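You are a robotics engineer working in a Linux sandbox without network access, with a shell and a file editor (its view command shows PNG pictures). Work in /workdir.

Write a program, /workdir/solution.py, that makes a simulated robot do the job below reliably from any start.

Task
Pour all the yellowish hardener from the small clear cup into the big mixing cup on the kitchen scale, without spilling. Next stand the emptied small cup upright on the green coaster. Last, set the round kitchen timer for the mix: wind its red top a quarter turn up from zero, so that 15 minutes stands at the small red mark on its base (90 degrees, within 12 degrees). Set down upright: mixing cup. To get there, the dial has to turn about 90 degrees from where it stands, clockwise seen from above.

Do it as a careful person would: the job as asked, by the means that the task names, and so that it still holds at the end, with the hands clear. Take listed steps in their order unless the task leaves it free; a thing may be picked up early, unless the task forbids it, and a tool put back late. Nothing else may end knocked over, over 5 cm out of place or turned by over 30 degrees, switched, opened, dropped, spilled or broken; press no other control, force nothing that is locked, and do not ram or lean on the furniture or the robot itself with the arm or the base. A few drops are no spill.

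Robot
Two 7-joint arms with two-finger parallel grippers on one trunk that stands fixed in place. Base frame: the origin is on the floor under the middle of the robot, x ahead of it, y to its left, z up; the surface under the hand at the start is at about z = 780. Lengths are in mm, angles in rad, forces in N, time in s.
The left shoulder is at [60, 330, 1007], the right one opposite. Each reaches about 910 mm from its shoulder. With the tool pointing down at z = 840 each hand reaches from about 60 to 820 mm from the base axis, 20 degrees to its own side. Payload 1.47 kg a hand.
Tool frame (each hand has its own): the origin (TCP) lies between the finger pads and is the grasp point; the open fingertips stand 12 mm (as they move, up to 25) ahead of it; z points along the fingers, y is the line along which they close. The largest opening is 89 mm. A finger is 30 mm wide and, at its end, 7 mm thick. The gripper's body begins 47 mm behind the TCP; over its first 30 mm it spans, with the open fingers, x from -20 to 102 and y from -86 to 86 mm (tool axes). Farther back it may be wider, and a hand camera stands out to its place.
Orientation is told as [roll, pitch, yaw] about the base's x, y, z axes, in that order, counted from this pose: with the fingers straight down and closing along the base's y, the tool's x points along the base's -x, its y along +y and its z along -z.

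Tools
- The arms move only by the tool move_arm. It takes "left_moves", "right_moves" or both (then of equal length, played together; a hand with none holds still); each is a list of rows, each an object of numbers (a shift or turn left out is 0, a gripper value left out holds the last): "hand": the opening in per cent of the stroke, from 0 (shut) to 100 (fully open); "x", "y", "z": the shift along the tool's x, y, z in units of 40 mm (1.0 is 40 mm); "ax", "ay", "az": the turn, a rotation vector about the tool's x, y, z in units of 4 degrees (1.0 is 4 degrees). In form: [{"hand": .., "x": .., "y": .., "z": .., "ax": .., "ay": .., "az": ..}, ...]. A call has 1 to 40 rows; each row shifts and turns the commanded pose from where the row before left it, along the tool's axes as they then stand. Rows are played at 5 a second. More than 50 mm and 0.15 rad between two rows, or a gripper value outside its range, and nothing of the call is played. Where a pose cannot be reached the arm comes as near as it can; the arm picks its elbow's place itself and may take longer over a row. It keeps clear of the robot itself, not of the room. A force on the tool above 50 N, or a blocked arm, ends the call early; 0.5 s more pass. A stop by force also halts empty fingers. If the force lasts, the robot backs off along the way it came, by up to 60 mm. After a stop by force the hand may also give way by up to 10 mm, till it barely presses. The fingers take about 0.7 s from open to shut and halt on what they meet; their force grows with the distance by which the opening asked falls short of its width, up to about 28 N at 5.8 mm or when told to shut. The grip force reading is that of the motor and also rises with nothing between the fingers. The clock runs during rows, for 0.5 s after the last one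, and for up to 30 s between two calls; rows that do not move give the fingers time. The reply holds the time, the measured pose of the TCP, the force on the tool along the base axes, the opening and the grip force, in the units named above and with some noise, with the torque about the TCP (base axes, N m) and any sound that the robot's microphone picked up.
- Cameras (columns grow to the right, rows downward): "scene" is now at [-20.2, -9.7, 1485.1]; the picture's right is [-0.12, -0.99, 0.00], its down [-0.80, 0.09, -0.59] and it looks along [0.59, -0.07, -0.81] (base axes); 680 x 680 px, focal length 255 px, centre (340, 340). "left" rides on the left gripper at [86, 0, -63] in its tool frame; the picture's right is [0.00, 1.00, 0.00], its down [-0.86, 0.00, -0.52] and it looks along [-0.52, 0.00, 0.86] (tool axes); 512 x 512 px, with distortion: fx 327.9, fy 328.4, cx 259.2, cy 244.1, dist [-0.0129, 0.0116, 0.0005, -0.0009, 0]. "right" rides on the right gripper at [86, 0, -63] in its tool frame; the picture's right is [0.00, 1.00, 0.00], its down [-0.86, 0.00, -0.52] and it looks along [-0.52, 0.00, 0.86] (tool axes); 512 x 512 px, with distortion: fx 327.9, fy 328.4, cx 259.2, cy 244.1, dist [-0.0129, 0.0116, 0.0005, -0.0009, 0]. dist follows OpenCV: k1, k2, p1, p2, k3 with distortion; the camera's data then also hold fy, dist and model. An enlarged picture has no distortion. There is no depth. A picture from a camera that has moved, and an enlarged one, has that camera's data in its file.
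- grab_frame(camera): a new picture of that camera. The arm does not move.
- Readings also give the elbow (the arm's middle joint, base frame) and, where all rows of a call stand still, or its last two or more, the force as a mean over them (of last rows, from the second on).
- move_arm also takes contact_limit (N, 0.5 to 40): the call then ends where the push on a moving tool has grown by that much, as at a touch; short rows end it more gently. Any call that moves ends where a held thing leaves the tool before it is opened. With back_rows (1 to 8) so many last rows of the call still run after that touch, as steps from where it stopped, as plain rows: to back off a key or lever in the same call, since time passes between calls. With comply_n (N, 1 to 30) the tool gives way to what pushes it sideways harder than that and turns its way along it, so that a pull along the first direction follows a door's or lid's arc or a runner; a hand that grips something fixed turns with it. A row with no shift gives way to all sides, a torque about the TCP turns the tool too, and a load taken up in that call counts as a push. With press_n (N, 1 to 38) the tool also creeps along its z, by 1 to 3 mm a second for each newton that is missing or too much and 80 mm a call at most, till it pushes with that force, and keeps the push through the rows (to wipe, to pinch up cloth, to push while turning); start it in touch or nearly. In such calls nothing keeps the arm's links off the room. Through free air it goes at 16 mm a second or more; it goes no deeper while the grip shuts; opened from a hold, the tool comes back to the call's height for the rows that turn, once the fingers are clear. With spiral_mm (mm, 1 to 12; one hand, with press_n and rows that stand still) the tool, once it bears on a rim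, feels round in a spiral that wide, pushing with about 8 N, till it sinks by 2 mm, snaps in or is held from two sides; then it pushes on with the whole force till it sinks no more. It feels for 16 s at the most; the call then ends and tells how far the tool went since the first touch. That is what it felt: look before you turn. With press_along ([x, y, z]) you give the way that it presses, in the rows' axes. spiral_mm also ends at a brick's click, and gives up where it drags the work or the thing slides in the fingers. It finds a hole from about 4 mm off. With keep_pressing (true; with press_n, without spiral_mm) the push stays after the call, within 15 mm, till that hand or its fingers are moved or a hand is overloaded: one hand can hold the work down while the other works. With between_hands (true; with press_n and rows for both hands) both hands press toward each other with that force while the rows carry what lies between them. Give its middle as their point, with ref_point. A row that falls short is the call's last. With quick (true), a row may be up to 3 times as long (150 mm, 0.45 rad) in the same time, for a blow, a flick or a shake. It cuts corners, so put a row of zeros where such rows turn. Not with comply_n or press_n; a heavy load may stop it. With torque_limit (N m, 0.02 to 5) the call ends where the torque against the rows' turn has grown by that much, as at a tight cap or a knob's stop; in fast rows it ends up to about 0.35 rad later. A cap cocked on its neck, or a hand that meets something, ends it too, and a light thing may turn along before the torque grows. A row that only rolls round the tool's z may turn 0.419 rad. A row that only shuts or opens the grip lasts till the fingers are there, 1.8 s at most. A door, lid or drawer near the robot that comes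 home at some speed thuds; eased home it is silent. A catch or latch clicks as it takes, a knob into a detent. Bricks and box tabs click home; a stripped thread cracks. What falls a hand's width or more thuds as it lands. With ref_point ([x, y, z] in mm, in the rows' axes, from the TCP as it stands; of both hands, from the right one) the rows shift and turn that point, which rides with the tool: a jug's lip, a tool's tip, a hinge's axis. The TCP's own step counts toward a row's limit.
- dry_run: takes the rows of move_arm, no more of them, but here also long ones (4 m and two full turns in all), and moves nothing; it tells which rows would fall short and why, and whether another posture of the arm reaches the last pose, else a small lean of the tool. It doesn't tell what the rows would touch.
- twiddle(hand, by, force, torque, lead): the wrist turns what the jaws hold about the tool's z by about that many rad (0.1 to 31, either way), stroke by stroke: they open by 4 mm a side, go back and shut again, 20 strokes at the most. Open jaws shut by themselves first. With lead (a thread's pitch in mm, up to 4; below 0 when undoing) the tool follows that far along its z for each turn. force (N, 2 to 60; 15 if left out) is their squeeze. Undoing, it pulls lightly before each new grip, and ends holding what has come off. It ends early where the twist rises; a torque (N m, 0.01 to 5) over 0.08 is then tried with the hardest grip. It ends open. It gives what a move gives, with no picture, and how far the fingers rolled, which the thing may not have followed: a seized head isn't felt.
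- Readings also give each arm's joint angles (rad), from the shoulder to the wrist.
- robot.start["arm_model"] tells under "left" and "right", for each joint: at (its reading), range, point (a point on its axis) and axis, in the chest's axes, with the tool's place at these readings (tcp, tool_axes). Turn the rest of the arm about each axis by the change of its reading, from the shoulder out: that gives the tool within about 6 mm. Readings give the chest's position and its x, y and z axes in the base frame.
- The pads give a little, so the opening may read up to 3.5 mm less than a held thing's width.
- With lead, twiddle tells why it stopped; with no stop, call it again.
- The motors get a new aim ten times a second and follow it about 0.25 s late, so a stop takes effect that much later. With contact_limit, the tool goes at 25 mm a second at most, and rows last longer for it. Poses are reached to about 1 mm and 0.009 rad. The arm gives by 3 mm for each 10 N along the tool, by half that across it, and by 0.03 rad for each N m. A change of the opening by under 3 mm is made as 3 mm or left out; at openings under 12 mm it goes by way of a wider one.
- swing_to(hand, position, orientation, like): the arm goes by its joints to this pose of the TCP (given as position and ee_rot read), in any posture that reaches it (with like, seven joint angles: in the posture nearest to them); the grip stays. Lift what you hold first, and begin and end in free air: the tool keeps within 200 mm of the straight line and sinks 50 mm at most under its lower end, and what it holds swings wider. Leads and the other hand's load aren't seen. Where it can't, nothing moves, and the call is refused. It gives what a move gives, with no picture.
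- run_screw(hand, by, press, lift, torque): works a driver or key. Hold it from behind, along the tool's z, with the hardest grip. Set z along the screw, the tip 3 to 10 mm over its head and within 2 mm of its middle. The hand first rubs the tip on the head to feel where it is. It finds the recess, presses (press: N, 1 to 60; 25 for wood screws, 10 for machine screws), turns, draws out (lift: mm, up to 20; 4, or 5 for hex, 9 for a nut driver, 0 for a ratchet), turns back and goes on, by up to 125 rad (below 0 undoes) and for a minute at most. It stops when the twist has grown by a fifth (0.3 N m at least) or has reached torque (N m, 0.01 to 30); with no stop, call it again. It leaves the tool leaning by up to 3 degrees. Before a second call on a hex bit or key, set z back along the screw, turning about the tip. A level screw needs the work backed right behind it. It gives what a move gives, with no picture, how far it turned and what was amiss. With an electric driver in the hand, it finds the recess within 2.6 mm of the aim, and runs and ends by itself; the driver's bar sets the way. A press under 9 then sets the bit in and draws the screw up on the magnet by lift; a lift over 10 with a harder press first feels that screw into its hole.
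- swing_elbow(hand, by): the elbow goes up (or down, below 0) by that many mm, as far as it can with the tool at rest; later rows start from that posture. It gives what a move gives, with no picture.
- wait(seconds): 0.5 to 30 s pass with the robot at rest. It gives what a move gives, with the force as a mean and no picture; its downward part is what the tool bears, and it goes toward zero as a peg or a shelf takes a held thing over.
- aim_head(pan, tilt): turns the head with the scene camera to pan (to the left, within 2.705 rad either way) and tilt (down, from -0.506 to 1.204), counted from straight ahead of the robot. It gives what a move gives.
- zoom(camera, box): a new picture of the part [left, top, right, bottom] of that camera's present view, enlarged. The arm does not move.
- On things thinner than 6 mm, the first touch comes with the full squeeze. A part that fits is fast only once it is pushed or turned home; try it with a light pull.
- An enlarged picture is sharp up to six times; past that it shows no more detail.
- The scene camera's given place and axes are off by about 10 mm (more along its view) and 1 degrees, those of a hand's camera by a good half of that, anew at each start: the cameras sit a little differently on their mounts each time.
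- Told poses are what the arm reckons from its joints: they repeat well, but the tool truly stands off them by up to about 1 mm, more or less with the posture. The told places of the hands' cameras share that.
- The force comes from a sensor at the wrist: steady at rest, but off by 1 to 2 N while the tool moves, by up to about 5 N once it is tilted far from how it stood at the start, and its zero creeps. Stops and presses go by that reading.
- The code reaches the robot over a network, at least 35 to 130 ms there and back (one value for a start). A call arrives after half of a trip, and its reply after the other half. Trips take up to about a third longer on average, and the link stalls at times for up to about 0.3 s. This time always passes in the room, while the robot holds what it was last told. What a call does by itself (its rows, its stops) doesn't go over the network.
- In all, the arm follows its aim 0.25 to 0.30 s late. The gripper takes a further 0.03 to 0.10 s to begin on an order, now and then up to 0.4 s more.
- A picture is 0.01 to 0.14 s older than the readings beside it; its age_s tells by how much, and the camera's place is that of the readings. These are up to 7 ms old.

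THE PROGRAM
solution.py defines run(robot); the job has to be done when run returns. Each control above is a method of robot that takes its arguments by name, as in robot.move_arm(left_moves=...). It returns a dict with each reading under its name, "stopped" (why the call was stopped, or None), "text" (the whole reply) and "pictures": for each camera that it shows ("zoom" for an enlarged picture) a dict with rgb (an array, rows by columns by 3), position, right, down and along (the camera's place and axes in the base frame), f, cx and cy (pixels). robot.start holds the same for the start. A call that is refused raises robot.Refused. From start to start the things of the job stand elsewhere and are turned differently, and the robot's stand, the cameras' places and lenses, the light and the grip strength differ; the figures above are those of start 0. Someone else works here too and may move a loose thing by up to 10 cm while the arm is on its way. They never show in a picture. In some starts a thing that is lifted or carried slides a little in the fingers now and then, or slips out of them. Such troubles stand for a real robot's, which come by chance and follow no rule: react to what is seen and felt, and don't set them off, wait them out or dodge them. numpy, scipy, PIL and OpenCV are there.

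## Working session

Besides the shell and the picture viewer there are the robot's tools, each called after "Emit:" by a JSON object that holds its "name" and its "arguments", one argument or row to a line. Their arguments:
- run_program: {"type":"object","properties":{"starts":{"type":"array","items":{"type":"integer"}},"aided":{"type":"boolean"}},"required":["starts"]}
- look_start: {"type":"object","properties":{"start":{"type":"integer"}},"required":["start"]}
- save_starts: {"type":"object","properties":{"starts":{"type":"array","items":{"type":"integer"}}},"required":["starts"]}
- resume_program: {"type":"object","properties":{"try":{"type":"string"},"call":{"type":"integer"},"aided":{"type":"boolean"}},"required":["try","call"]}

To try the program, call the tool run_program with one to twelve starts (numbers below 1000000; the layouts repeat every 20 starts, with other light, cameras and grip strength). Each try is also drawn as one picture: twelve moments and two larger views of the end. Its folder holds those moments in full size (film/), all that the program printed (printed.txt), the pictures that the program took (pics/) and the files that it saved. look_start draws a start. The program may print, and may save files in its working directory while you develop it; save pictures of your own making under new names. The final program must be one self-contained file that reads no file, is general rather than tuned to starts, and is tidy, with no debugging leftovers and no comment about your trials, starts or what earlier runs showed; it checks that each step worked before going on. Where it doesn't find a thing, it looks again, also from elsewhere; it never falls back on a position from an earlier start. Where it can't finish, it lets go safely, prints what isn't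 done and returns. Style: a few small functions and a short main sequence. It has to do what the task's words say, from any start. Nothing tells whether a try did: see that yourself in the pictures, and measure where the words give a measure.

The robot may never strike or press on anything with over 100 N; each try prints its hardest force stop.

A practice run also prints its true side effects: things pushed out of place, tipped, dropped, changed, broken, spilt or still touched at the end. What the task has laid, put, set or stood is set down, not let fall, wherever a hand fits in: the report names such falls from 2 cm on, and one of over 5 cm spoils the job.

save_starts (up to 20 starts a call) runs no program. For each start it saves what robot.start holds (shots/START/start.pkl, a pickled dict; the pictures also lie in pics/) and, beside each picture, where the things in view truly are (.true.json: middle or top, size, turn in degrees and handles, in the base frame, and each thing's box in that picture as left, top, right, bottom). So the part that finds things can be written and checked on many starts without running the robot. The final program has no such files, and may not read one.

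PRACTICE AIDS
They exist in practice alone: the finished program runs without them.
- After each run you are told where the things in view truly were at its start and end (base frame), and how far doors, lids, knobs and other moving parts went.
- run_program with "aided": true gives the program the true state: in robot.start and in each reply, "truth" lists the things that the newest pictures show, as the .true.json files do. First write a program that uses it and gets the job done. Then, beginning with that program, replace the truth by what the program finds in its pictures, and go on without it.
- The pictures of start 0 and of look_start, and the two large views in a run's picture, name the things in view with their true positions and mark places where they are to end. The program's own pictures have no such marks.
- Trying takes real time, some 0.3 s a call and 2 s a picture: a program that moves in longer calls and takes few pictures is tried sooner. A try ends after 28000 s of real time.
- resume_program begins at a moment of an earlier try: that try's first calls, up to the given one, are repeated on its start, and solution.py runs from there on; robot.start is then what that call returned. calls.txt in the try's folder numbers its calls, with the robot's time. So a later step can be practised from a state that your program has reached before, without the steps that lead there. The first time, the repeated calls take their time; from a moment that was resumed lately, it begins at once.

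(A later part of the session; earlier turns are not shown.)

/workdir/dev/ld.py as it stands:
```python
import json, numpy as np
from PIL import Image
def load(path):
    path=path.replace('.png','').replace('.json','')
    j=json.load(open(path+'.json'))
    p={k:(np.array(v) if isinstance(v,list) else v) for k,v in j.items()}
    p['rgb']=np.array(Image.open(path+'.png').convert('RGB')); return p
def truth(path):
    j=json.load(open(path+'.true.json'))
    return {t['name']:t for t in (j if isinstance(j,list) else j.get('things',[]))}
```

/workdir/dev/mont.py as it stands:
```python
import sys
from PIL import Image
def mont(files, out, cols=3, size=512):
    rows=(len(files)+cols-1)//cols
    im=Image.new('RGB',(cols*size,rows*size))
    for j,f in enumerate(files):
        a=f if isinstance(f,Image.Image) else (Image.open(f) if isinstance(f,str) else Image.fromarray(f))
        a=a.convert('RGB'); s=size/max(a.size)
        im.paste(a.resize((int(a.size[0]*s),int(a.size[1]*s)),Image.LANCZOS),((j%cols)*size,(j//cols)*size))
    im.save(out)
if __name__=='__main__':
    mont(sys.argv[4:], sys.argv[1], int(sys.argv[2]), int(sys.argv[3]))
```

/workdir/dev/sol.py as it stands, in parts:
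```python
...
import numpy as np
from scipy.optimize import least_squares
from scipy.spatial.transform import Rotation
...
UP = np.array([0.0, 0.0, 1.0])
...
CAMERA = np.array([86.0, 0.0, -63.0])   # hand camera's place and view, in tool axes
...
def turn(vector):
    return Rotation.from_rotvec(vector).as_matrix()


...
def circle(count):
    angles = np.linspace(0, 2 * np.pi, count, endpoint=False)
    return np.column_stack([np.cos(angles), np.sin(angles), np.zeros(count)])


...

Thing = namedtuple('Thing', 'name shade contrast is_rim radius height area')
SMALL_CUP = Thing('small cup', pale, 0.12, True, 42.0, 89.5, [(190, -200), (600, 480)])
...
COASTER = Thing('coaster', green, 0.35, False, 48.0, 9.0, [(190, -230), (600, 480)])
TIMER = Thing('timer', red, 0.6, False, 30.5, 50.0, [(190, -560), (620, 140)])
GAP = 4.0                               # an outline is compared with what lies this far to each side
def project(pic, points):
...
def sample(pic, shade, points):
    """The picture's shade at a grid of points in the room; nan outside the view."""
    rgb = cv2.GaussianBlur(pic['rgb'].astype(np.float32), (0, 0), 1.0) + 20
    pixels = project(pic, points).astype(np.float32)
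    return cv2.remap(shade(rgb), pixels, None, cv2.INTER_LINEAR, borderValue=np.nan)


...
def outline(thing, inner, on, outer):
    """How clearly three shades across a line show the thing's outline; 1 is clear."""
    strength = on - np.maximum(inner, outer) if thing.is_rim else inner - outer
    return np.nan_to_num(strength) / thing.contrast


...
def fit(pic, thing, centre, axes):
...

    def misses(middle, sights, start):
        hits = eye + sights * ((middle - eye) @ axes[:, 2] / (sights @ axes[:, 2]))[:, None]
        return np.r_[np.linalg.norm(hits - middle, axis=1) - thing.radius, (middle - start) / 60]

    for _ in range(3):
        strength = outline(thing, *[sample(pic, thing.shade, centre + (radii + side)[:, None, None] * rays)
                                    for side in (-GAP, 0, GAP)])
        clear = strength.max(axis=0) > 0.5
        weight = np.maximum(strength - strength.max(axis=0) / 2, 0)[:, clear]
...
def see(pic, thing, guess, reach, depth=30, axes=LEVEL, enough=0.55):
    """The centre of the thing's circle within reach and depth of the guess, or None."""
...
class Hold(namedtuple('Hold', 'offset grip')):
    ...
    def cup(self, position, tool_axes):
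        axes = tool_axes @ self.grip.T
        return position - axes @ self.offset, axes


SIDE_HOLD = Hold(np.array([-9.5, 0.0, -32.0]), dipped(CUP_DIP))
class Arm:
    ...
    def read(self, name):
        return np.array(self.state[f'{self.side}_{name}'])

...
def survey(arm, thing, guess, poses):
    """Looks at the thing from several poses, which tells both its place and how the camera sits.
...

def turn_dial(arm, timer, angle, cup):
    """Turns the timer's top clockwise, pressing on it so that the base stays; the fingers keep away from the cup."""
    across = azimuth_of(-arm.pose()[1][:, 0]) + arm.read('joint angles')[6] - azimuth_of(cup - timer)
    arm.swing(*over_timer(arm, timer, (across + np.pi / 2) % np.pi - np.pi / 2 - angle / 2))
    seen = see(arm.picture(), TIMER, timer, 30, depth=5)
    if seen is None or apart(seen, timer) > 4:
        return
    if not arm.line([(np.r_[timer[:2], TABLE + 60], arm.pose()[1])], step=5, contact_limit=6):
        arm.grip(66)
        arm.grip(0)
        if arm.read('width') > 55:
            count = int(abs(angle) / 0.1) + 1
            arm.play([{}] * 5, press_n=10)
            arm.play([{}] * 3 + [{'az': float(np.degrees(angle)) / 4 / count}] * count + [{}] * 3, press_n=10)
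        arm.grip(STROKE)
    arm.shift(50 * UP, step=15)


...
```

View /tmp/m.png

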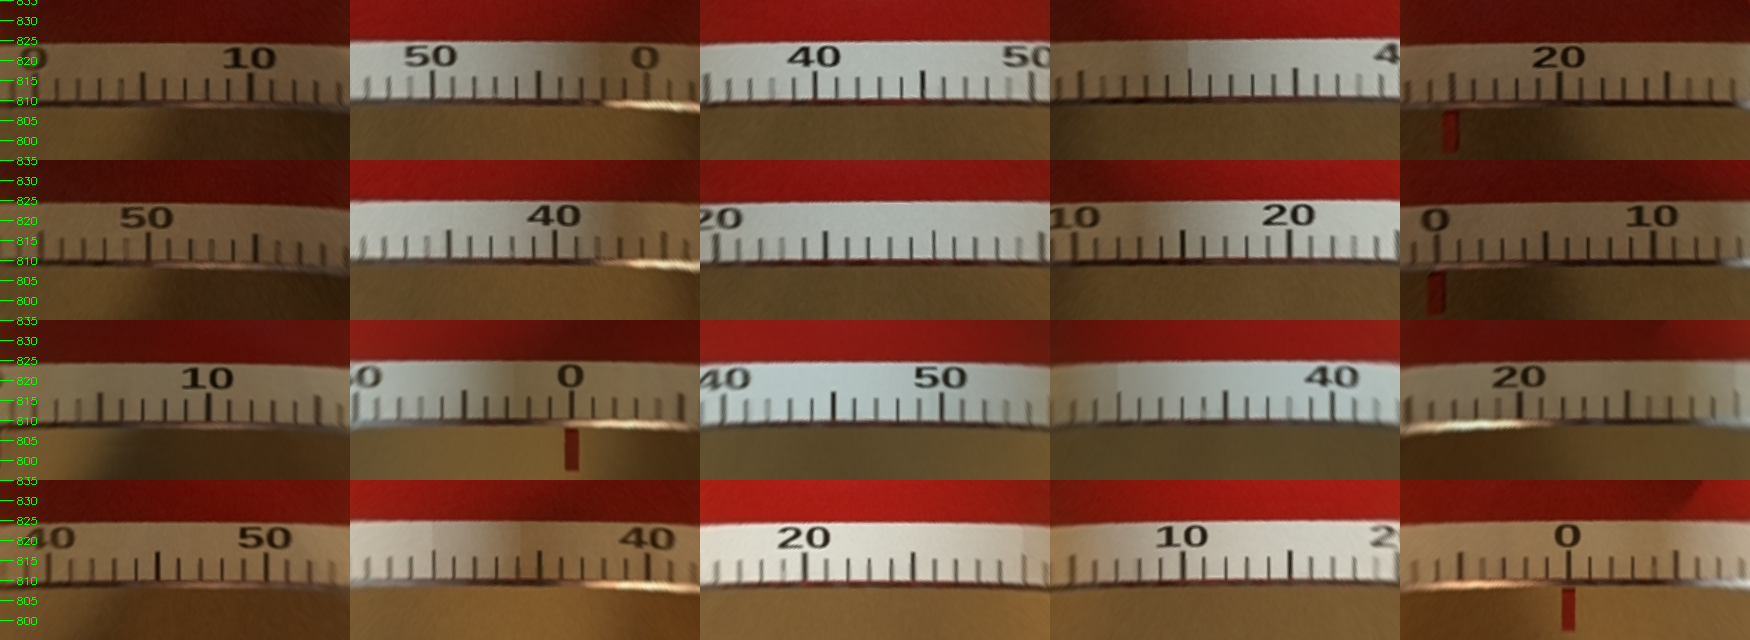

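```bash
cd /workdir && grep -v glove runs/014_start6/log.txt | grep -n "timer" | cut -c1-150 | head -40; echo; grep -v glove runs/014_start7/log.txt | sed -n '/^ *5[8-9] /,/^ *8[0-3] /p' | cut -c1-170; ls runs/014_start7/pics/*_left.png | xargs -n1 basename | tr '\n' ' '; ls runs/014_start6/pics/*_right.png | xargs -n1 basename | tr '\n' ' '
```

```text
84: 79 103.6 HEAD timer [333.0, -158.0, 830.0] 0.93 err [-7.0, -5.0, 0.0]
86: 81 106.3 SEE timer 130 [337.0, -147.1, 832.0] score 0.97 err [-3.0, 5.9, 2.0] 0.1s
88: 84 108.0 SEE timer 30 [333.8, -147.3, 839.4] score 0.99 err [-6.2, 5.7, 9.4] 0.1s
90: 87 110.6 SEE timer 30 [342.9, -143.3, 840.4] score 1.00 err [2.9, 9.7, 10.4] 0.1s
92: 90 113.1 SEE timer 30 [348.0, -152.8, 835.6] score 1.00 err [8.0, 0.2, 5.6] 0.1s
94: 93 115.7 SEE timer 30 [343.7, -159.2, 836.0] score 1.00 err [3.7, -6.2, 6.0] 0.0s
96: 96 118.3 SEE timer 30 [336.4, -159.9, 838.7] score 0.99 err [-3.6, -6.9, 8.7] 0.0s
97: 96 118.3 SURVEY timer [340.5, -152.6, 830.1] err [0.5, 0.4, 0.1] mount [-3.9, 3.0, 10.6] [0.4, 0.2, 0.2] dial 0.0
99: 98 124.3 SEE timer 30 [342.0, -152.1, 830.0] score 0.99 err [2.0, 0.9, 0.0] 0.0s
107:108 141.3 HEAD timer [288.0, 51.0, 830.0] 0.58 err [-53.0, 204.0, 0.0]
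109:110 144.8 SEE timer 130 None score 0.49 err None 0.1s
110:113 146.4 HEAD timer [335.0, -162.0, 830.0] 0.91 err [-6.0, -9.0, 0.0]
112:115 149.0 SEE timer 130 [344.2, -150.4, 823.8] score 0.97 err [3.2, 2.6, -6.2] 0.1s
114:118 151.5 SEE timer 30 [338.1, -148.0, 836.6] score 1.00 err [-2.9, 5.0, 6.6] 0.1s
116:121 154.1 SEE timer 30 [344.6, -143.5, 840.5] score 0.97 err [3.6, 9.5, 10.5] 0.1s
118:124 156.7 SEE timer 30 [349.1, -152.7, 835.9] score 1.00 err [8.1, 0.3, 5.9] 0.1s
120:127 159.3 SEE timer 30 [344.9, -159.9, 835.9] score 1.00 err [3.9, -6.9, 5.9] 0.1s
122:130 161.9 SEE timer 30 [337.1, -158.6, 837.5] score 1.00 err [-3.9, -5.6, 7.5] 0.1s
123:130 161.9 SURVEY timer None err None mount [-3.9, 3.0, 10.6] [0.4, 0.2, 0.2] dial 87.1
124:133 163.7 HEAD timer [288.0, 51.0, 830.0] 0.58 err [-53.0, 204.0, 0.0]
126:135 170.3 SEE timer 130 None score 0.49 err None 0.1s
127:138 172.0 HEAD timer [335.0, -162.0, 830.0] 0.91 err [-6.0, -9.0, 0.0]
129:140 173.7 SEE timer 130 [344.0, -150.7, 824.4] score 0.97 err [3.0, 2.3, -5.6] 0.1s
131:143 175.4 SEE timer 30 [338.0, -148.3, 836.7] score 1.00 err [-3.0, 4.7, 6.7] 0.1s
133:146 178.0 SEE timer 30 [344.8, -143.7, 840.4] score 0.97 err [3.8, 9.3, 10.4] 0.1s
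135:149 180.6 SEE timer 30 [349.2, -153.0, 835.8] score 1.00 err [8.2, -0.0, 5.8] 0.1s
137:152 183.1 SEE timer 30 [345.0, -159.7, 835.9] score 1.00 err [4.0, -6.7, 5.9] 0.1s
139:155 185.7 SEE timer 30 [337.0, -159.0, 837.5] score 1.00 err [-4.0, -6.0, 7.5] 0.1s
140:155 185.7 SURVEY timer None err None mount [-3.9, 3.0, 10.6] [0.4, 0.2, 0.2] dial 84.8
141:158 187.5 HEAD timer [288.0, 51.0, 830.0] 0.57 err [-53.0, 204.0, 0.0]
143:160 194.1 SEE timer 130 None score 0.49 err None 0.1s
144:163 195.8 HEAD timer [335.0, -162.0, 830.0] 0.91 err [-6.0, -9.0, 0.0]
146:165 198.5 SEE timer 130 [344.1, -150.5, 824.0] score 0.97 err [3.1, 2.5, -6.0] 0.1s
148:168 200.9 SEE timer 30 [338.2, -148.3, 836.6] score 1.00 err [-2.8, 4.7, 6.6] 0.1s
150:171 203.5 SEE timer 30 [344.8, -143.5, 840.7] score 0.97 err [3.8, 9.5, 10.7] 0.1s
152:174 206.0 SEE timer 30 [349.3, -152.9, 835.9] score 1.00 err [8.3, 0.1, 5.9] 0.1s
154:177 208.8 SEE timer 30 [344.9, -159.6, 835.8] score 1.00 err [3.9, -6.6, 5.8] 0.1s
156:180 211.3 SEE timer 30 [337.3, -159.1, 837.5] score 1.00 err [-3.7, -6.1, 7.5] 0.1s
157:180 211.3 SURVEY timer None err None mount [-3.9, 3.0, 10.6] [0.4, 0.2, 0.2] dial 82.2
158:183 213.1 HEAD timer [288.0, 51.0, 830.0] 0.57 err [-53.0, 204.0, 0.0]

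 58  79.3 swing_to left [523.9, 212.2, 1041.3] w 69.9 g 10.6 F [1.8, -2.2, -2.0] q [-0.5, -0.22, 0.3, 2.52, -1.4, -0.65, 1.02] 
 59  79.3 SEE small cup 15 [539.2, 204.2, 1076.1] score 0.94 err [4.2, -1.8, -7.9] 0.3s
 59  79.3 HOLD [-17.2, -0.4, -34.8] true [1.8, -0.0, 13.7] 4
 62  80.9 HEAD coaster [262.0, -82.0, 789.0] 0.99 err [7.0, 8.0, 0.0]
 63  82.5 swing_to left [404.4, 104.9, 992.0] w 69.5 g 10.5 F [1.7, -0.8, -1.9] q [-0.4, -0.02, 0.34, 2.54, -1.67, -0.99, 0.73] 
 64  83.7 swing_to left [287.2, -9.9, 943.6] w 69.2 g 8.8 F [0.6, -0.5, -1.5] q [-0.01, 0.32, 0.37, 2.32, -1.93, -1.03, 0.62] 
 65  83.7 SLID [2.1, 0.8, 13.6] [8.7, 0.7, 10.2] tilt 7 [282.0, -22.0, 946.0]
 65  83.7 SEE small cup 15 [282.4, -26.2, 985.1] score 0.83 err [0.4, -4.2, -10.9] 0.2s
 65  83.7 HOLD [-16.9, -1.2, -41.5] true [8.7, 0.7, 10.2] 7
 66  83.7 SEE coaster 130 [255.6, -91.9, 783.0] score 0.83 err [0.6, -1.9, -6.0] 0.2s
 67  86.5 move_arm left [261.1, -75.0, 852.6] w 68.4 g 7.6 F [0.5, -0.5, -1.3] q [0.1, 0.61, 0.43, 2.34, -1.67, -0.8, 0.29] 
 68  86.5 SLID [9.0, -0.6, 10.7] [13.9, -0.0, 9.2] tilt 11 [256.0, -89.0, 860.0]
 68  86.5 SEE small cup 15 [256.4, -94.3, 897.5] score 0.71 err [0.4, -5.3, -15.5] 0.2s
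 68  86.5 HOLD [-19.8, -2.1, -45.0] true [13.9, -0.0, 9.2] 11
 68  86.5 SEE coaster 25 [255.9, -91.1, 784.0] score 0.72 err [0.9, -1.1, -5.0] 0.0s
 69  88.0 move_arm left [260.7, -72.1, 841.7] w 68.4 g 6.5 F [0.5, -0.8, -1.3] q [0.09, 0.64, 0.43, 2.35, -1.66, -0.79, 0.23] 
 70  89.8 move_arm left [260.9, -71.5, 830.3] w 68.4 g 6.5 F [0.5, -0.5, -1.4] q [0.09, 0.68, 0.42, 2.35, -1.64, -0.78, 0.19] 
 70  89.8 STOP stopped in row 6 (left hand): the force on the tool changed by as much as was asked; the commanded pose now lies on the row's line
 71  91.2 move_arm left [261.0, -71.5, 830.4] w 88.9 g 0.0 F [0.6, -0.5, -1.4] q [0.09, 0.68, 0.42, 2.35, -1.64, -0.78, 0.19] 
 72  94.1 move_arm left [285.2, -5.8, 910.9] w 88.9 g 0.1 F [0.6, -0.5, -1.5] q [0.01, 0.39, 0.33, 2.36, -1.9, -1.0, 0.5] 
 73  96.4 swing_to left [270.0, -53.2, 1041.5] w 88.9 g 0.2 F [0.4, 0.5, 0.0] q [0.48, 0.14, 0.3, 1.74, -2.63, -1.09, 1.79] 
 74  96.4 MOVED resin coaster [255.0, -90.0, 784.0] [254.0, -93.0, 784.0] tilt 0
 74  96.4 SEE small cup 40 [258.7, -82.3, 876.3] score 0.89 err [1.7, -1.3, -2.7] 0.1s
 74  96.4 SEE coaster 40 [254.6, -93.8, 785.6] score 0.81 err [0.6, -0.8, -3.4] 0.0s
 77  97.8 HEAD small cup [268.0, -75.0, 869.5] 1.00 err [11.0, 6.0, -9.5]
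 78  99.3 swing_to left [281.2, -37.0, 1041.0] w 88.9 g 0.1 F [0.0, -0.2, -0.3] q [0.45, 0.12, 0.28, 1.77, -2.62, -1.1, 1.75] 
 79  99.3 SEE small cup 130 [258.8, -82.4, 876.5] score 1.00 err [1.8, -1.4, -2.5] 0.3s
 80 101.9 swing_to left [286.8, -7.2, 936.7] w 88.9 g 0.1 F [0.7, -0.5, -1.3] q [0.01, 0.33, 0.34, 2.33, -1.92, -1.04, 0.59] 
000_left.png 008_left.png 010_left.png 013_left.png 017_left.png 020_left.png 023_left.png 025_left.png 028_left.png 030_left.png 035_left.png 044_left.png 045_left.png 051_left.png 052_left.png 054_left.png 057_left.png 059_left.png 062_left.png 068_left.png 075_left.png 076_left.png 079_left.png 086_left.png 091_left.png 093_left.png 096_left.png 098_left.png 100_left.png 105_left.png 111_left.png 112_left.png 114_left.png 121_left.png 000_right.png 095_right.png 097_right.png 101_right.png 104_right.png 107_right.png 111_right.png 114_right.png 128_right.png 133_right.png 135_right.png 138_right.png 142_right.png 145_right.png 148_right.png 155_right.png 160_right.png 162_right.png 165_right.png 168_right.png 172_right.png 175_right.png 181_right.png 186_right.png 188_right.png 191_right.png 194_right.png 198_right.png 201_right.png 207_right.png 212_right.png 214_right.png 217_right.png 220_right.png 223_right.png 227_right.png 233_right.png 238_right.png 240_right.png 243_right.png 246_right.png 249_right.png 253_right.png 259_right.png 264_right.png 266_right.png 269_right.png 272_right.png 275_right.png 279_right.png 285_right.png 290_right.png 292_right.png 295_right.png 298_right.png 301_right.png 304_right.png 311_right.png 316_right.png 318_right.png 321_right.png 324_right.png 327_right.png 330_right.png 337_right.png 342_right.png 344_right.png 347_right.png 350_right.png 353_right.png 356_right.png 
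```

```bash
cd /workdir && cp dev/sol.py dev/sol_v1.py && python3 - <<'E'
s=open('dev/sol.py').read()
def rep(a,b):
    global s
    assert s.count(a)==1,(s.count(a),a); s=s.replace(a,b)
rep("from scipy.optimize import","from scipy.ndimage import median_filter, uniform_filter1d\nfrom scipy.optimize import")
rep("Thing = namedtuple('Thing', 'name shade contrast is_rim radius height area')",
    "Thing = namedtuple('Thing', 'name shade contrast is_rim radius height area dome', defaults=[None, None])")
rep("TIMER = Thing('timer', red, 0.6, False, 30.5, 50.0, [(190, -560), (620, 140)])",
    "TIMER = Thing('timer', red, 0.6, False, 31.0, 54.0, [(190, -560), (620, 140)],\n              dome=[(31.0, -5.0), (30.0, -1.0), (28.2, 3.0), (23.2, 7.0)])\nCUP_FOOT = Thing('foot of the small cup', pale, 0.12, True, 30.0, 1.5)")
rep("""    def misses(middle, sights, start):
        hits = eye + sights * ((middle - eye) @ axes[:, 2] / (sights @ axes[:, 2]))[:, None]
        return np.r_[np.linalg.norm(hits - middle, axis=1) - thing.radius, (middle - start) / 60]

    for _ in range(3):
        strength = outline(thing, *[sample(pic, thing.shade, centre + (radii + side)[:, None, None] * rays)
                                    for side in (-GAP, 0, GAP)])
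""","""    gap = GAP if thing.is_rim else GAP / 3

    def beyond(middle, radius, sights):
        hits = eye + sights * ((middle - eye) @ axes[:, 2] / (sights @ axes[:, 2]))[:, None]
        return np.linalg.norm(hits - middle, axis=1) - radius

    def misses(middle, sights, start):
        circles = [beyond(middle + rise * UP, radius, sights) for radius, rise in thing.dome or [(thing.radius, 0)]]
        return np.r_[np.min(circles, axis=0), (middle - start) / 60]

    for _ in range(3):
        strength = outline(thing, *[sample(pic, thing.shade, centre + (radii + side)[:, None, None] * rays)
                                    for side in (-gap, 0, gap)])
""")
rep("def turn_dial(",'''def dial_print(views):
    """The ink of the timer's numerals, degree by degree from the red mark; None where the mark does not show."""
    rays = circle(360)
    nearest = np.argmax([rays @ (pic['position'] - centre) for pic, centre in views], axis=0)

    def strip(shade, low, high):
        wall = TIMER.radius * rays + np.linspace(low, high, 9)[:, None, None] * UP
        rows = np.nan_to_num([sample(pic, shade, centre + wall).mean(axis=0) for pic, centre in views])
        return np.choose(nearest, rows - median_filter(rows, (1, 35), mode='wrap'))

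    mark = uniform_filter1d(strip(red, -30, -24), 5, mode='wrap')
    return np.roll(-strip(pale, -11, -7), -mark.argmax()) if mark.max() > 0.15 else None


def turn_dial(''')
open('dev/sol.py','w').write(s)
E
cat > dev/t10.py <<'E'
import pickle,sys,glob,numpy as np
sys.path.insert(0,'dev')
import sol
from sol import *
from ld import load
class A:
    def __init__(s,pics): s.p=list(pics); s.mount=np.zeros(6)
    def swing(s,*a): pass
    def picture(s,around): return s.p.pop(0)
ls=sol.least_squares; last={}
def spy(*a,**k):
    r=ls(*a,**k); last['r']=r; return r
sol.least_squares=spy
uf=sol.uniform_filter1d
def spy2(*a,**k):
    r=uf(*a,**k); last['m']=r; return r
sol.uniform_filter1d=spy2
zero=None
for run in sorted(glob.glob('runs/014_start*'))+['runs/012_start2']:
    fs=[f for f in sorted(glob.glob(run+'/pics/*_zoom.png'))]
    ps=[load(f) for f in fs]; ps=[p for p in ps if 930<p['position'][2]<945 and p['position'][1]<120]
    dials=[l.split('dial')[-1].strip() for l in open(run+'/log.txt') if 'SURVEY timer' in l]
    for k in range(0,min(len(ps)-4,20),5):
        g=ps[k:k+5]; guess=np.mean([p['position'] for p in g],axis=0)
        A_=np.array([np.r_[2*p['position'][:2],1] for p in g]); c=np.linalg.lstsq(A_,[p['position'][:2]@p['position'][:2] for p in g],rcond=None)[0]
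        guess=np.r_[c[:2],834]; arm=A(g)
        f=survey(arm,TIMER,guess,[()]*5)
        if not f: print(run,k,'FAIL',np.abs(last['r'].fun[7:]).max()); continue
        res=np.abs(last['r'].fun[7:]).max()
        ink=dial_print(f[1]); m=last['m']; m2=np.roll(m,-m.argmax())[10:-10].max()
        if zero is None: zero=ink
        cc=np.array([zero@np.roll(ink,j) for j in range(360)])/np.linalg.norm(zero)/np.linalg.norm(ink)
        print(run[5:],k,np.round(f[0],1),'res %.1f'%res,np.round(arm.mount[:3],1),'mark %.2f/%.2f'%(m.max(),m2),'wound',cc.argmax(),'%.2f/%.2f'%(cc.max(),np.roll(cc,-cc.argmax())[15:-15].max()),'true',dials[k//5] if k//5<len(dials) else '')
E
python3 dev/t10.py
```

```text
014_start0 0 [ 260.6 -160.1  833.9] res 0.5 [-3.6  2.1  6. ] mark 0.76/0.02 wound 0 1.00/0.49 true 0.0
014_start0 5 [ 261.  -160.1  834. ] res 0.9 [-3.8  1.6  5.9] mark 0.68/0.01 wound 359 0.65/0.58 true 0.0
014_start0 10 [ 261.2 -159.4  834. ] res 0.7 [-3.7  1.8  5.9] mark 0.74/0.01 wound 87 0.62/0.57 true 89.5
014_start0 15 [ 261.2 -159.4  834. ] res 0.7 [-3.7  1.9  6. ] mark 0.75/0.02 wound 86 0.59/0.57 true 87.6
014_start10 0 [ 400.  -258.1  834.8] res 0.7 [ 1.2 -6.9 -9.1] mark 0.46/0.01 wound 0 0.67/0.55 true 0.0
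014_start10 5 [ 401.3 -258.2  834.8] res 0.9 [ 1.2 -6.7 -9.1] mark 0.49/0.01 wound 89 0.72/0.63 true 89.6
014_start11 0 [ 304.2 -244.9  833.2] res 0.8 [ 3.1  1.8 -7.9] mark 0.51/0.01 wound 1 0.85/0.53 true 0.0
014_start11 5 [ 305.5 -243.3  833.2] res 1.0 [ 3.   1.9 -7.8] mark 0.51/0.01 wound 91 0.78/0.51 true 89.6
014_start3 0 [ 341.9 -302.2  834.2] res 0.8 [-10.    1.3   9. ] mark 0.24/0.02 wound 359 0.66/0.48 true 0.0
014_start3 5 [ 342.2 -302.1  834.3] res 0.8 [-9.6  0.9  9.3] mark 0.72/0.01 wound 0 0.85/0.62 true 0.0
014_start3 10 [ 434.9 -307.9  834.2] res 0.9 [-10.    1.5   8.8] mark 0.72/0.01 wound 1 0.85/0.57 true 1.0
014_start3 15 [ 434.8 -307.9  834.2] res 0.8 [-10.1   1.4   8.9] mark 0.71/0.01 wound 0 0.82/0.55 true 1.0
014_start5 0 [ 282.4 -405.5  833.5] res 1.0 [ 3.5  2.7 -0.2] mark 0.74/0.01 wound 0 0.77/0.62 true 0.0
014_start5 5 [ 284.  -406.   833.4] res 0.7 [ 3.5  3.  -0.3] mark 0.71/0.02 wound 87 0.66/0.62 true 87.2
014_start5 10 [ 284.1 -405.9  833.5] res 0.4 [ 3.6  2.8 -0.4] mark 0.71/0.02 wound 86 0.67/0.60 true 85.4
014_start5 15 [ 284.  -405.9  833.5] res 0.6 [ 3.5  2.9 -0.4] mark 0.71/0.01 wound 84 0.66/0.58 true 83.5
014_start6 0 [ 341.  -153.   833.7] res 0.3 [-3.4  2.6  3.1] mark 0.42/0.01 wound 0 0.84/0.59 true 0.0
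014_start6 5 [ 342.1 -152.9  833.7] res 0.4 [-3.4  2.5  3.1] mark 0.38/0.01 wound 88 0.83/0.54 true 87.1
014_start6 10 [ 342.2 -153.   833.7] res 0.4 [-3.3  2.6  3. ] mark 0.38/0.02 wound 86 0.77/0.58 true 84.8
014_start6 15 [ 342.2 -153.   833.7] res 0.5 [-3.4  2.5  3.2] mark 0.39/0.01 wound 83 0.84/0.53 true 82.2
014_start7 0 [ 392.8 -125.9  834.5] res 0.5 [-2.1 -2.2  0.6] mark 0.48/0.01 wound 0 0.83/0.57 true 0.0
014_start7 5 [ 393.6 -125.1  834.5] res 0.6 [-2.1 -2.3  0.7] mark 0.48/0.01 wound 90 0.76/0.62 true 89.0
014_start7 10 [ 393.6 -125.1  834.5] res 0.6 [-2.  -2.2  0.5] mark 0.46/0.01 wound 88 0.80/0.61 true 87.1
014_start7 15 [ 393.6 -125.1  834.4] res 0.6 [-2.1 -2.1  0.7] mark 0.47/0.01 wound 86 0.82/0.62 true 85.1
014_start9 0 [ 487.2 -281.6  833.7] res 1.3 [ 2.7 -0.2 -7.3] mark 0.54/0.01 wound 0 0.86/0.56 true 0.0
014_start9 5 [ 487.2 -281.7  833.7] res 1.5 [ 2.6 -0.3 -7.2] mark 0.52/0.01 wound 0 0.86/0.56 true 0.0
014_start9 10 [ 487.3 -281.6  833.7] res 1.6 [ 2.5 -0.3 -7.3] mark 0.54/0.01 wound 0 0.87/0.56 true 0.0
014_start9 15 [ 487.2 -281.6  833.6] res 1.4 [ 2.5 -0.3 -7.2] mark 0.51/0.01 wound 0 0.87/0.56 true 0.0
012_start2 0 [426.4  -4.7 833.8] res 0.9 [  5.8  -1.6 -10.4] mark 0.69/0.02 wound 180 0.59/0.58 true 0.0
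012_start2 5 [427.1  -5.2 833.7] res 1.2 [  5.6  -1.4 -10.3] mark 0.69/0.01 wound 89 0.81/0.58 true 89.5
```

```bash
cd /workdir && cat > dev/t11.py <<'E'
import pickle,sys,glob,numpy as np
sys.path.insert(0,'dev')
import sol
from sol import *
from ld import load
class A:
    def __init__(s,pics): s.p=list(pics); s.mount=np.zeros(6)
    def swing(s,*a): pass
    def picture(s,around): return s.p.pop(0)
out=[]
for run in sorted(glob.glob('runs/014_start*'))+['runs/012_start2']:
    ps=[load(f) for f in sorted(glob.glob(run+'/pics/*_zoom.png'))]; ps=[p for p in ps if 930<p['position'][2]<945 and p['position'][1]<120]
    dials=[l.split('dial')[-1].strip() for l in open(run+'/log.txt') if 'SURVEY timer' in l]
    for k in range(0,min(len(ps)-4,20),5):
        g=ps[k:k+5]
        A_=np.array([np.r_[2*p['position'][:2],1] for p in g]); c=np.linalg.lstsq(A_,[p['position'][:2]@p['position'][:2] for p in g],rcond=None)[0]
        f=survey(A(g),TIMER,np.r_[c[:2],834],[()]*5)
        out.append((run[5:],float(dials[k//5]),f[1]))
pickle.dump(out,open('/tmp/tv.pkl','wb'))
rows=[]
for name,d,views in out[::2]:
    rays=circle(1440); nearest=np.argmax([rays@(p['position']-c) for p,c in views],axis=0)
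    wall=31*rays+np.linspace(-2,-34,48)[:,None,None]*UP
    S=np.array([cv2.remap(p['rgb'],project(p,c+wall).astype(np.float32),None,cv2.INTER_LINEAR) for p,c in views])
    rows.append(np.take_along_axis(S,nearest[None,None,:,None],0)[0])
cv2.imwrite('/tmp/m.png',np.vstack(rows)[...,::-1])
E
python3 dev/t11.py
```

```text
(no output)
```

View /tmp/m.png

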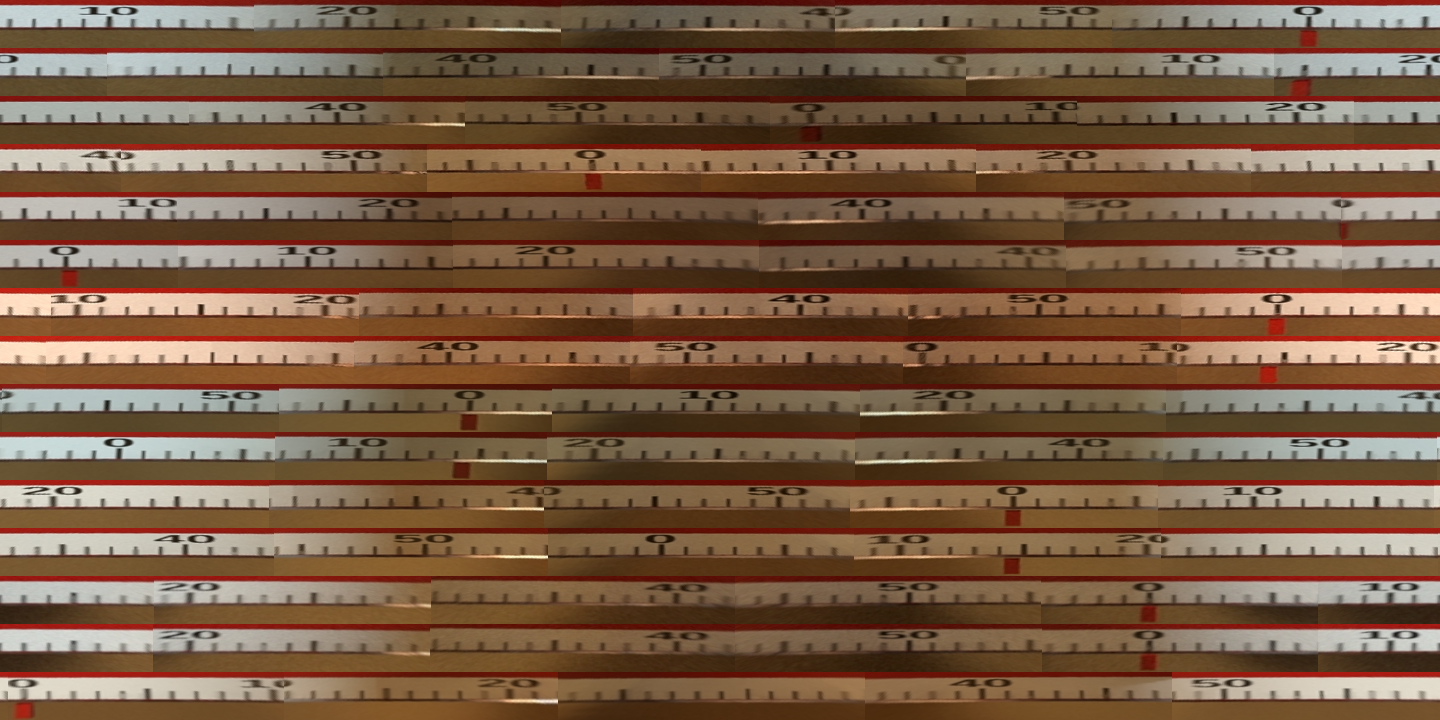

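```bash
cd /workdir && cat > dev/t12.py <<'E'
import pickle,sys,numpy as np
sys.path.insert(0,'dev')
from sol import *
D=pickle.load(open('/tmp/tv.pkl','rb'))
def dp(views,w,lo,hi,cap):
    rays = circle(360)
    nearest = np.argmax([rays @ (pic['position'] - centre) for pic, centre in views], axis=0)
    def strip(shade, low, high):
        wall = TIMER.radius * rays + np.linspace(low, high, 9)[:, None, None] * UP
        rows = np.nan_to_num([sample(pic, shade, centre + wall).mean(axis=0) for pic, centre in views])
        return np.choose(nearest, rows - median_filter(rows, (1, 45), mode='wrap'))
    mark = uniform_filter1d(strip(red, -30, -24), 5, mode='wrap')
    ink=uniform_filter1d(np.clip(-strip(pale, lo, hi),0,cap),w,mode='wrap')
    return np.roll(ink-ink.mean(), -mark.argmax())
for w,lo,hi,cap in [(1,-11,-7,1),(5,-11,-7,1),(5,-11,-7,.15),(5,-11,-7,.1),(7,-11,-7,.15),(5,-10.5,-7.5,.15),(5,-12,-7,.15),(9,-11,-7,.15)]:
    I=[dp(v,w,lo,hi,cap) for _,_,v in D]; I=[i/np.linalg.norm(i) for i in I]
    errs=[];marg=[];best=[]; J=np.arange(-20,150)
    for a,(n,d,_) in zip(I,D):
        if d>0.5: continue
        for b,(n2,d2,_) in zip(I,D):
            cc=np.array([a@np.roll(b,j) for j in J]); errs.append(J[cc.argmax()]-d2)
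            marg.append(cc[abs(J-d2)<15].max()-cc[abs(J-d2)>=15].max()); best.append(cc.max())
    print(w,lo,hi,cap,'err',np.round([np.mean(errs),np.std(errs),np.abs(errs).max()],1),'margin min %.2f mean %.2f'%(min(marg),np.mean(marg)),'best min %.2f'%min(best))
E
python3 dev/t12.py
```

```text
1 -11 -7 1 err [ 0.3  3.  59. ] margin min -0.02 mean 0.26 best min 0.52
5 -11 -7 1 err [0.2 0.8 3.4] margin min 0.07 mean 0.26 best min 0.80
5 -11 -7 0.15 err [0.3 0.8 3.4] margin min 0.11 mean 0.26 best min 0.78
5 -11 -7 0.1 err [0.3 0.9 3.4] margin min 0.03 mean 0.23 best min 0.66
7 -11 -7 0.15 err [0.3 0.8 3.4] margin min 0.10 mean 0.25 best min 0.78
5 -10.5 -7.5 0.15 err [0.3 0.9 3.4] margin min 0.10 mean 0.26 best min 0.77
5 -12 -7 0.15 err [0.3 0.8 3.4] margin min 0.08 mean 0.25 best min 0.77
9 -11 -7 0.15 err [0.3 0.8 3.4] margin min 0.10 mean 0.25 best min 0.78
```

```bash
cd /workdir && cat > dev/t13.py <<'E'
import sys,glob,re,numpy as np
sys.path.insert(0,'dev')
import sol
from sol import *
from ld import load
from mont import mont
sp=sol.spot; best=[0]
def spot(*a,**k):
    c,s=sp(*a,**k); best[0]=max(best[0],s); return c,s
sol.spot=spot
ims=[]
for run in sorted(glob.glob('runs/014_start*')):
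    L=open(run+'/log.txt').read().split('\n')
    m=[l for l in L if 'SURVEY small' in l][0]; v=re.findall(r'\[([^\]]*)\]',m); mount=np.r_[eval(v[2]),np.radians(eval(v[3]))]
    calls=[l.split() for l in open(run+'/calls.txt')]
    holds={int(l.split()[0]):l for l in L if ' HOLD ' in l}
    files=sorted(glob.glob(run+'/pics/*_left.png'))[1:]
    sees=sorted({int(l.split()[0]) for l in L if ' SEE ' in l or ' HOLD ' in l})
    hold=SIDE_HOLD; out=[]
    for f in files:
        p=load(f); told=np.column_stack([p['right'],p['down'],p['along']])
        axes=told@np.array([[0,1,0],[-.856,0,-.517],[-.517,0,.856]]); u,_,vt=np.linalg.svd(axes); axes=u@vt
        pos=p['position']-axes@CAMERA
        r,d,a=(told@turn(mount[3:])).T; q=dict(p,position=p['position']+told@mount[:3],right=r,down=d,along=a)
        rim,ca=hold.cup(pos,axes)
        s=see(q,SMALL_CUP,rim,15,depth=15,axes=ca)
        if s is None: continue
        best[0]=0
        foot=see(q,CUP_FOOT,s-88*ca[:,2],20,depth=2,axes=ca,enough=0.2)
        if foot is None: out.append('none%.2f'%best[0]); hold=hold._replace(offset=(pos-s)@ca); continue
        ax=(s-foot)@SIDE_HOLD.cup(pos,axes)[1]
        out.append('%.2f:%.0f,%.0f,L%.0f'%(best[0],np.degrees(np.arctan2(ax[0],ax[2])),np.degrees(np.arctan2(ax[1],ax[2])),np.linalg.norm(ax)))
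        hold=hold._replace(offset=(pos-s)@ca)
        if run[-1] in '75':
            im=p['rgb'].copy()
            for P in (s+42*circle(60)@ca.T,foot+30*circle(40)@ca.T):
                for x,y in project(q,P): cv2.circle(im,(int(x),int(y)),1,(255,0,0),-1)
            ims.append(im)
    print(run[5:],' '.join(out)); print('     true tilts',[l.split()[-1] for l in holds.values()])
mont(ims[:24],'/tmp/m.png',6,320)
E
python3 dev/t13.py
```

```text
014_start0 0.39:-1,0,L79 0.49:0,0,L80 0.25:1,0,L86 0.77:1,0,L83 0.38:-0,0,L85 0.58:1,0,L83 0.34:2,-7,L73 0.53:-0,-0,L88 0.60:-1,-0,L85 0.60:0,-1,L83 0.91:1,0,L88 0.92:0,0,L87 0.92:0,1,L87 0.83:0,0,L87
     true tilts ['0', '1', '0', '40', '90', '121', '121', '0', '0', '0']
014_start10 0.39:-0,0,L79 0.48:0,1,L81 0.71:1,0,L83 0.70:1,0,L82 0.37:-0,0,L86 0.58:0,0,L82 0.34:1,-5,L81 0.52:-1,-0,L89 0.63:-1,-0,L86 0.66:0,-0,L83 0.81:1,0,L88 0.83:1,1,L87 0.84:1,1,L88 0.79:1,0,L86
     true tilts ['0', '0', '0', '40', '90', '120', '120', '0', '0', '0']
014_start11 0.37:-0,1,L78 0.43:1,0,L78 0.77:1,1,L83 0.78:1,1,L83 0.56:0,0,L83 0.58:0,0,L83 0.25:2,-7,L69 0.60:1,-0,L85 0.70:0,-0,L83 0.71:0,-0,L83 0.91:1,0,L87 0.86:1,1,L86 0.86:1,1,L85 0.76:0,1,L87
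     true tilts ['0', '0', '1', '40', '90', '119', '119', '1', '1', '0']
014_start3 0.37:0,0,L79 0.51:1,0,L80 0.35:1,0,L87 0.71:1,1,L84 0.57:1,0,L83 0.55:1,0,L83 0.30:3,-8,L71 0.60:0,0,L87 0.66:1,-1,L83 0.67:0,-0,L83 0.98:2,2,L87 0.88:2,2,L86 0.88:2,2,L86 0.72:2,2,L87
     true tilts ['0', '0', '0', '40', '90', '120', '120', '2', '2', '2']
014_start5 0.39:-0,-0,L79 0.55:1,-0,L81 0.43:2,-0,L84 0.43:1,-0,L84 0.60:1,-0,L84 0.60:1,-0,L84 none0.16 0.46:3,0,L89 0.66:3,0,L86 0.66:3,0,L86 0.95:5,0,L87 0.71:4,1,L88 0.74:4,1,L88 0.72:4,1,L87
     true tilts ['0', '2', '2', '40', '89', '119', '119', '5', '5', '5']
014_start6 0.40:-0,0,L79 0.60:1,-0,L80 0.69:1,0,L83 0.66:1,0,L83 0.62:1,-0,L83 0.63:1,-0,L83 0.28:3,1,L91 0.51:3,1,L90 0.60:3,1,L86 0.63:3,1,L86 0.94:6,-0,L87 0.91:6,0,L87 0.91:6,0,L87 0.86:6,0,L87
     true tilts ['0', '0', '1', '39', '89', '119', '119', '7', '7', '7']
014_start7 0.38:-0,1,L79 0.48:1,0,L80 0.76:1,1,L85 0.81:1,1,L85 0.68:1,1,L84 0.68:1,1,L84 0.31:4,-6,L73 0.42:1,0,L90 0.59:2,0,L87 0.59:2,0,L87 0.94:3,0,L87 0.93:5,1,L87 0.91:5,1,L87 0.62:8,1,L85 0.93:0,0,L85 0.81:1,0,L87 0.95:1,0,L87 0.95:1,0,L87 0.86:1,1,L87
     true tilts ['0', '2', '2', '40', '89', '120', '120', '4', '7', '11', '0', '0', '0']
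014_start9 0.41:-0,0,L79 0.48:1,0,L79 0.66:1,0,L84 0.64:1,0,L84 0.59:1,0,L83 0.58:1,0,L83 none0.19 0.58:1,-0,L87 0.65:1,-1,L83 0.67:1,-1,L82 0.93:1,0,L87 0.87:1,1,L86 0.87:1,1,L87 0.84:1,1,L87
     true tilts ['0', '0', '0', '40', '90', '120', '120', '0', '0', '0']
```

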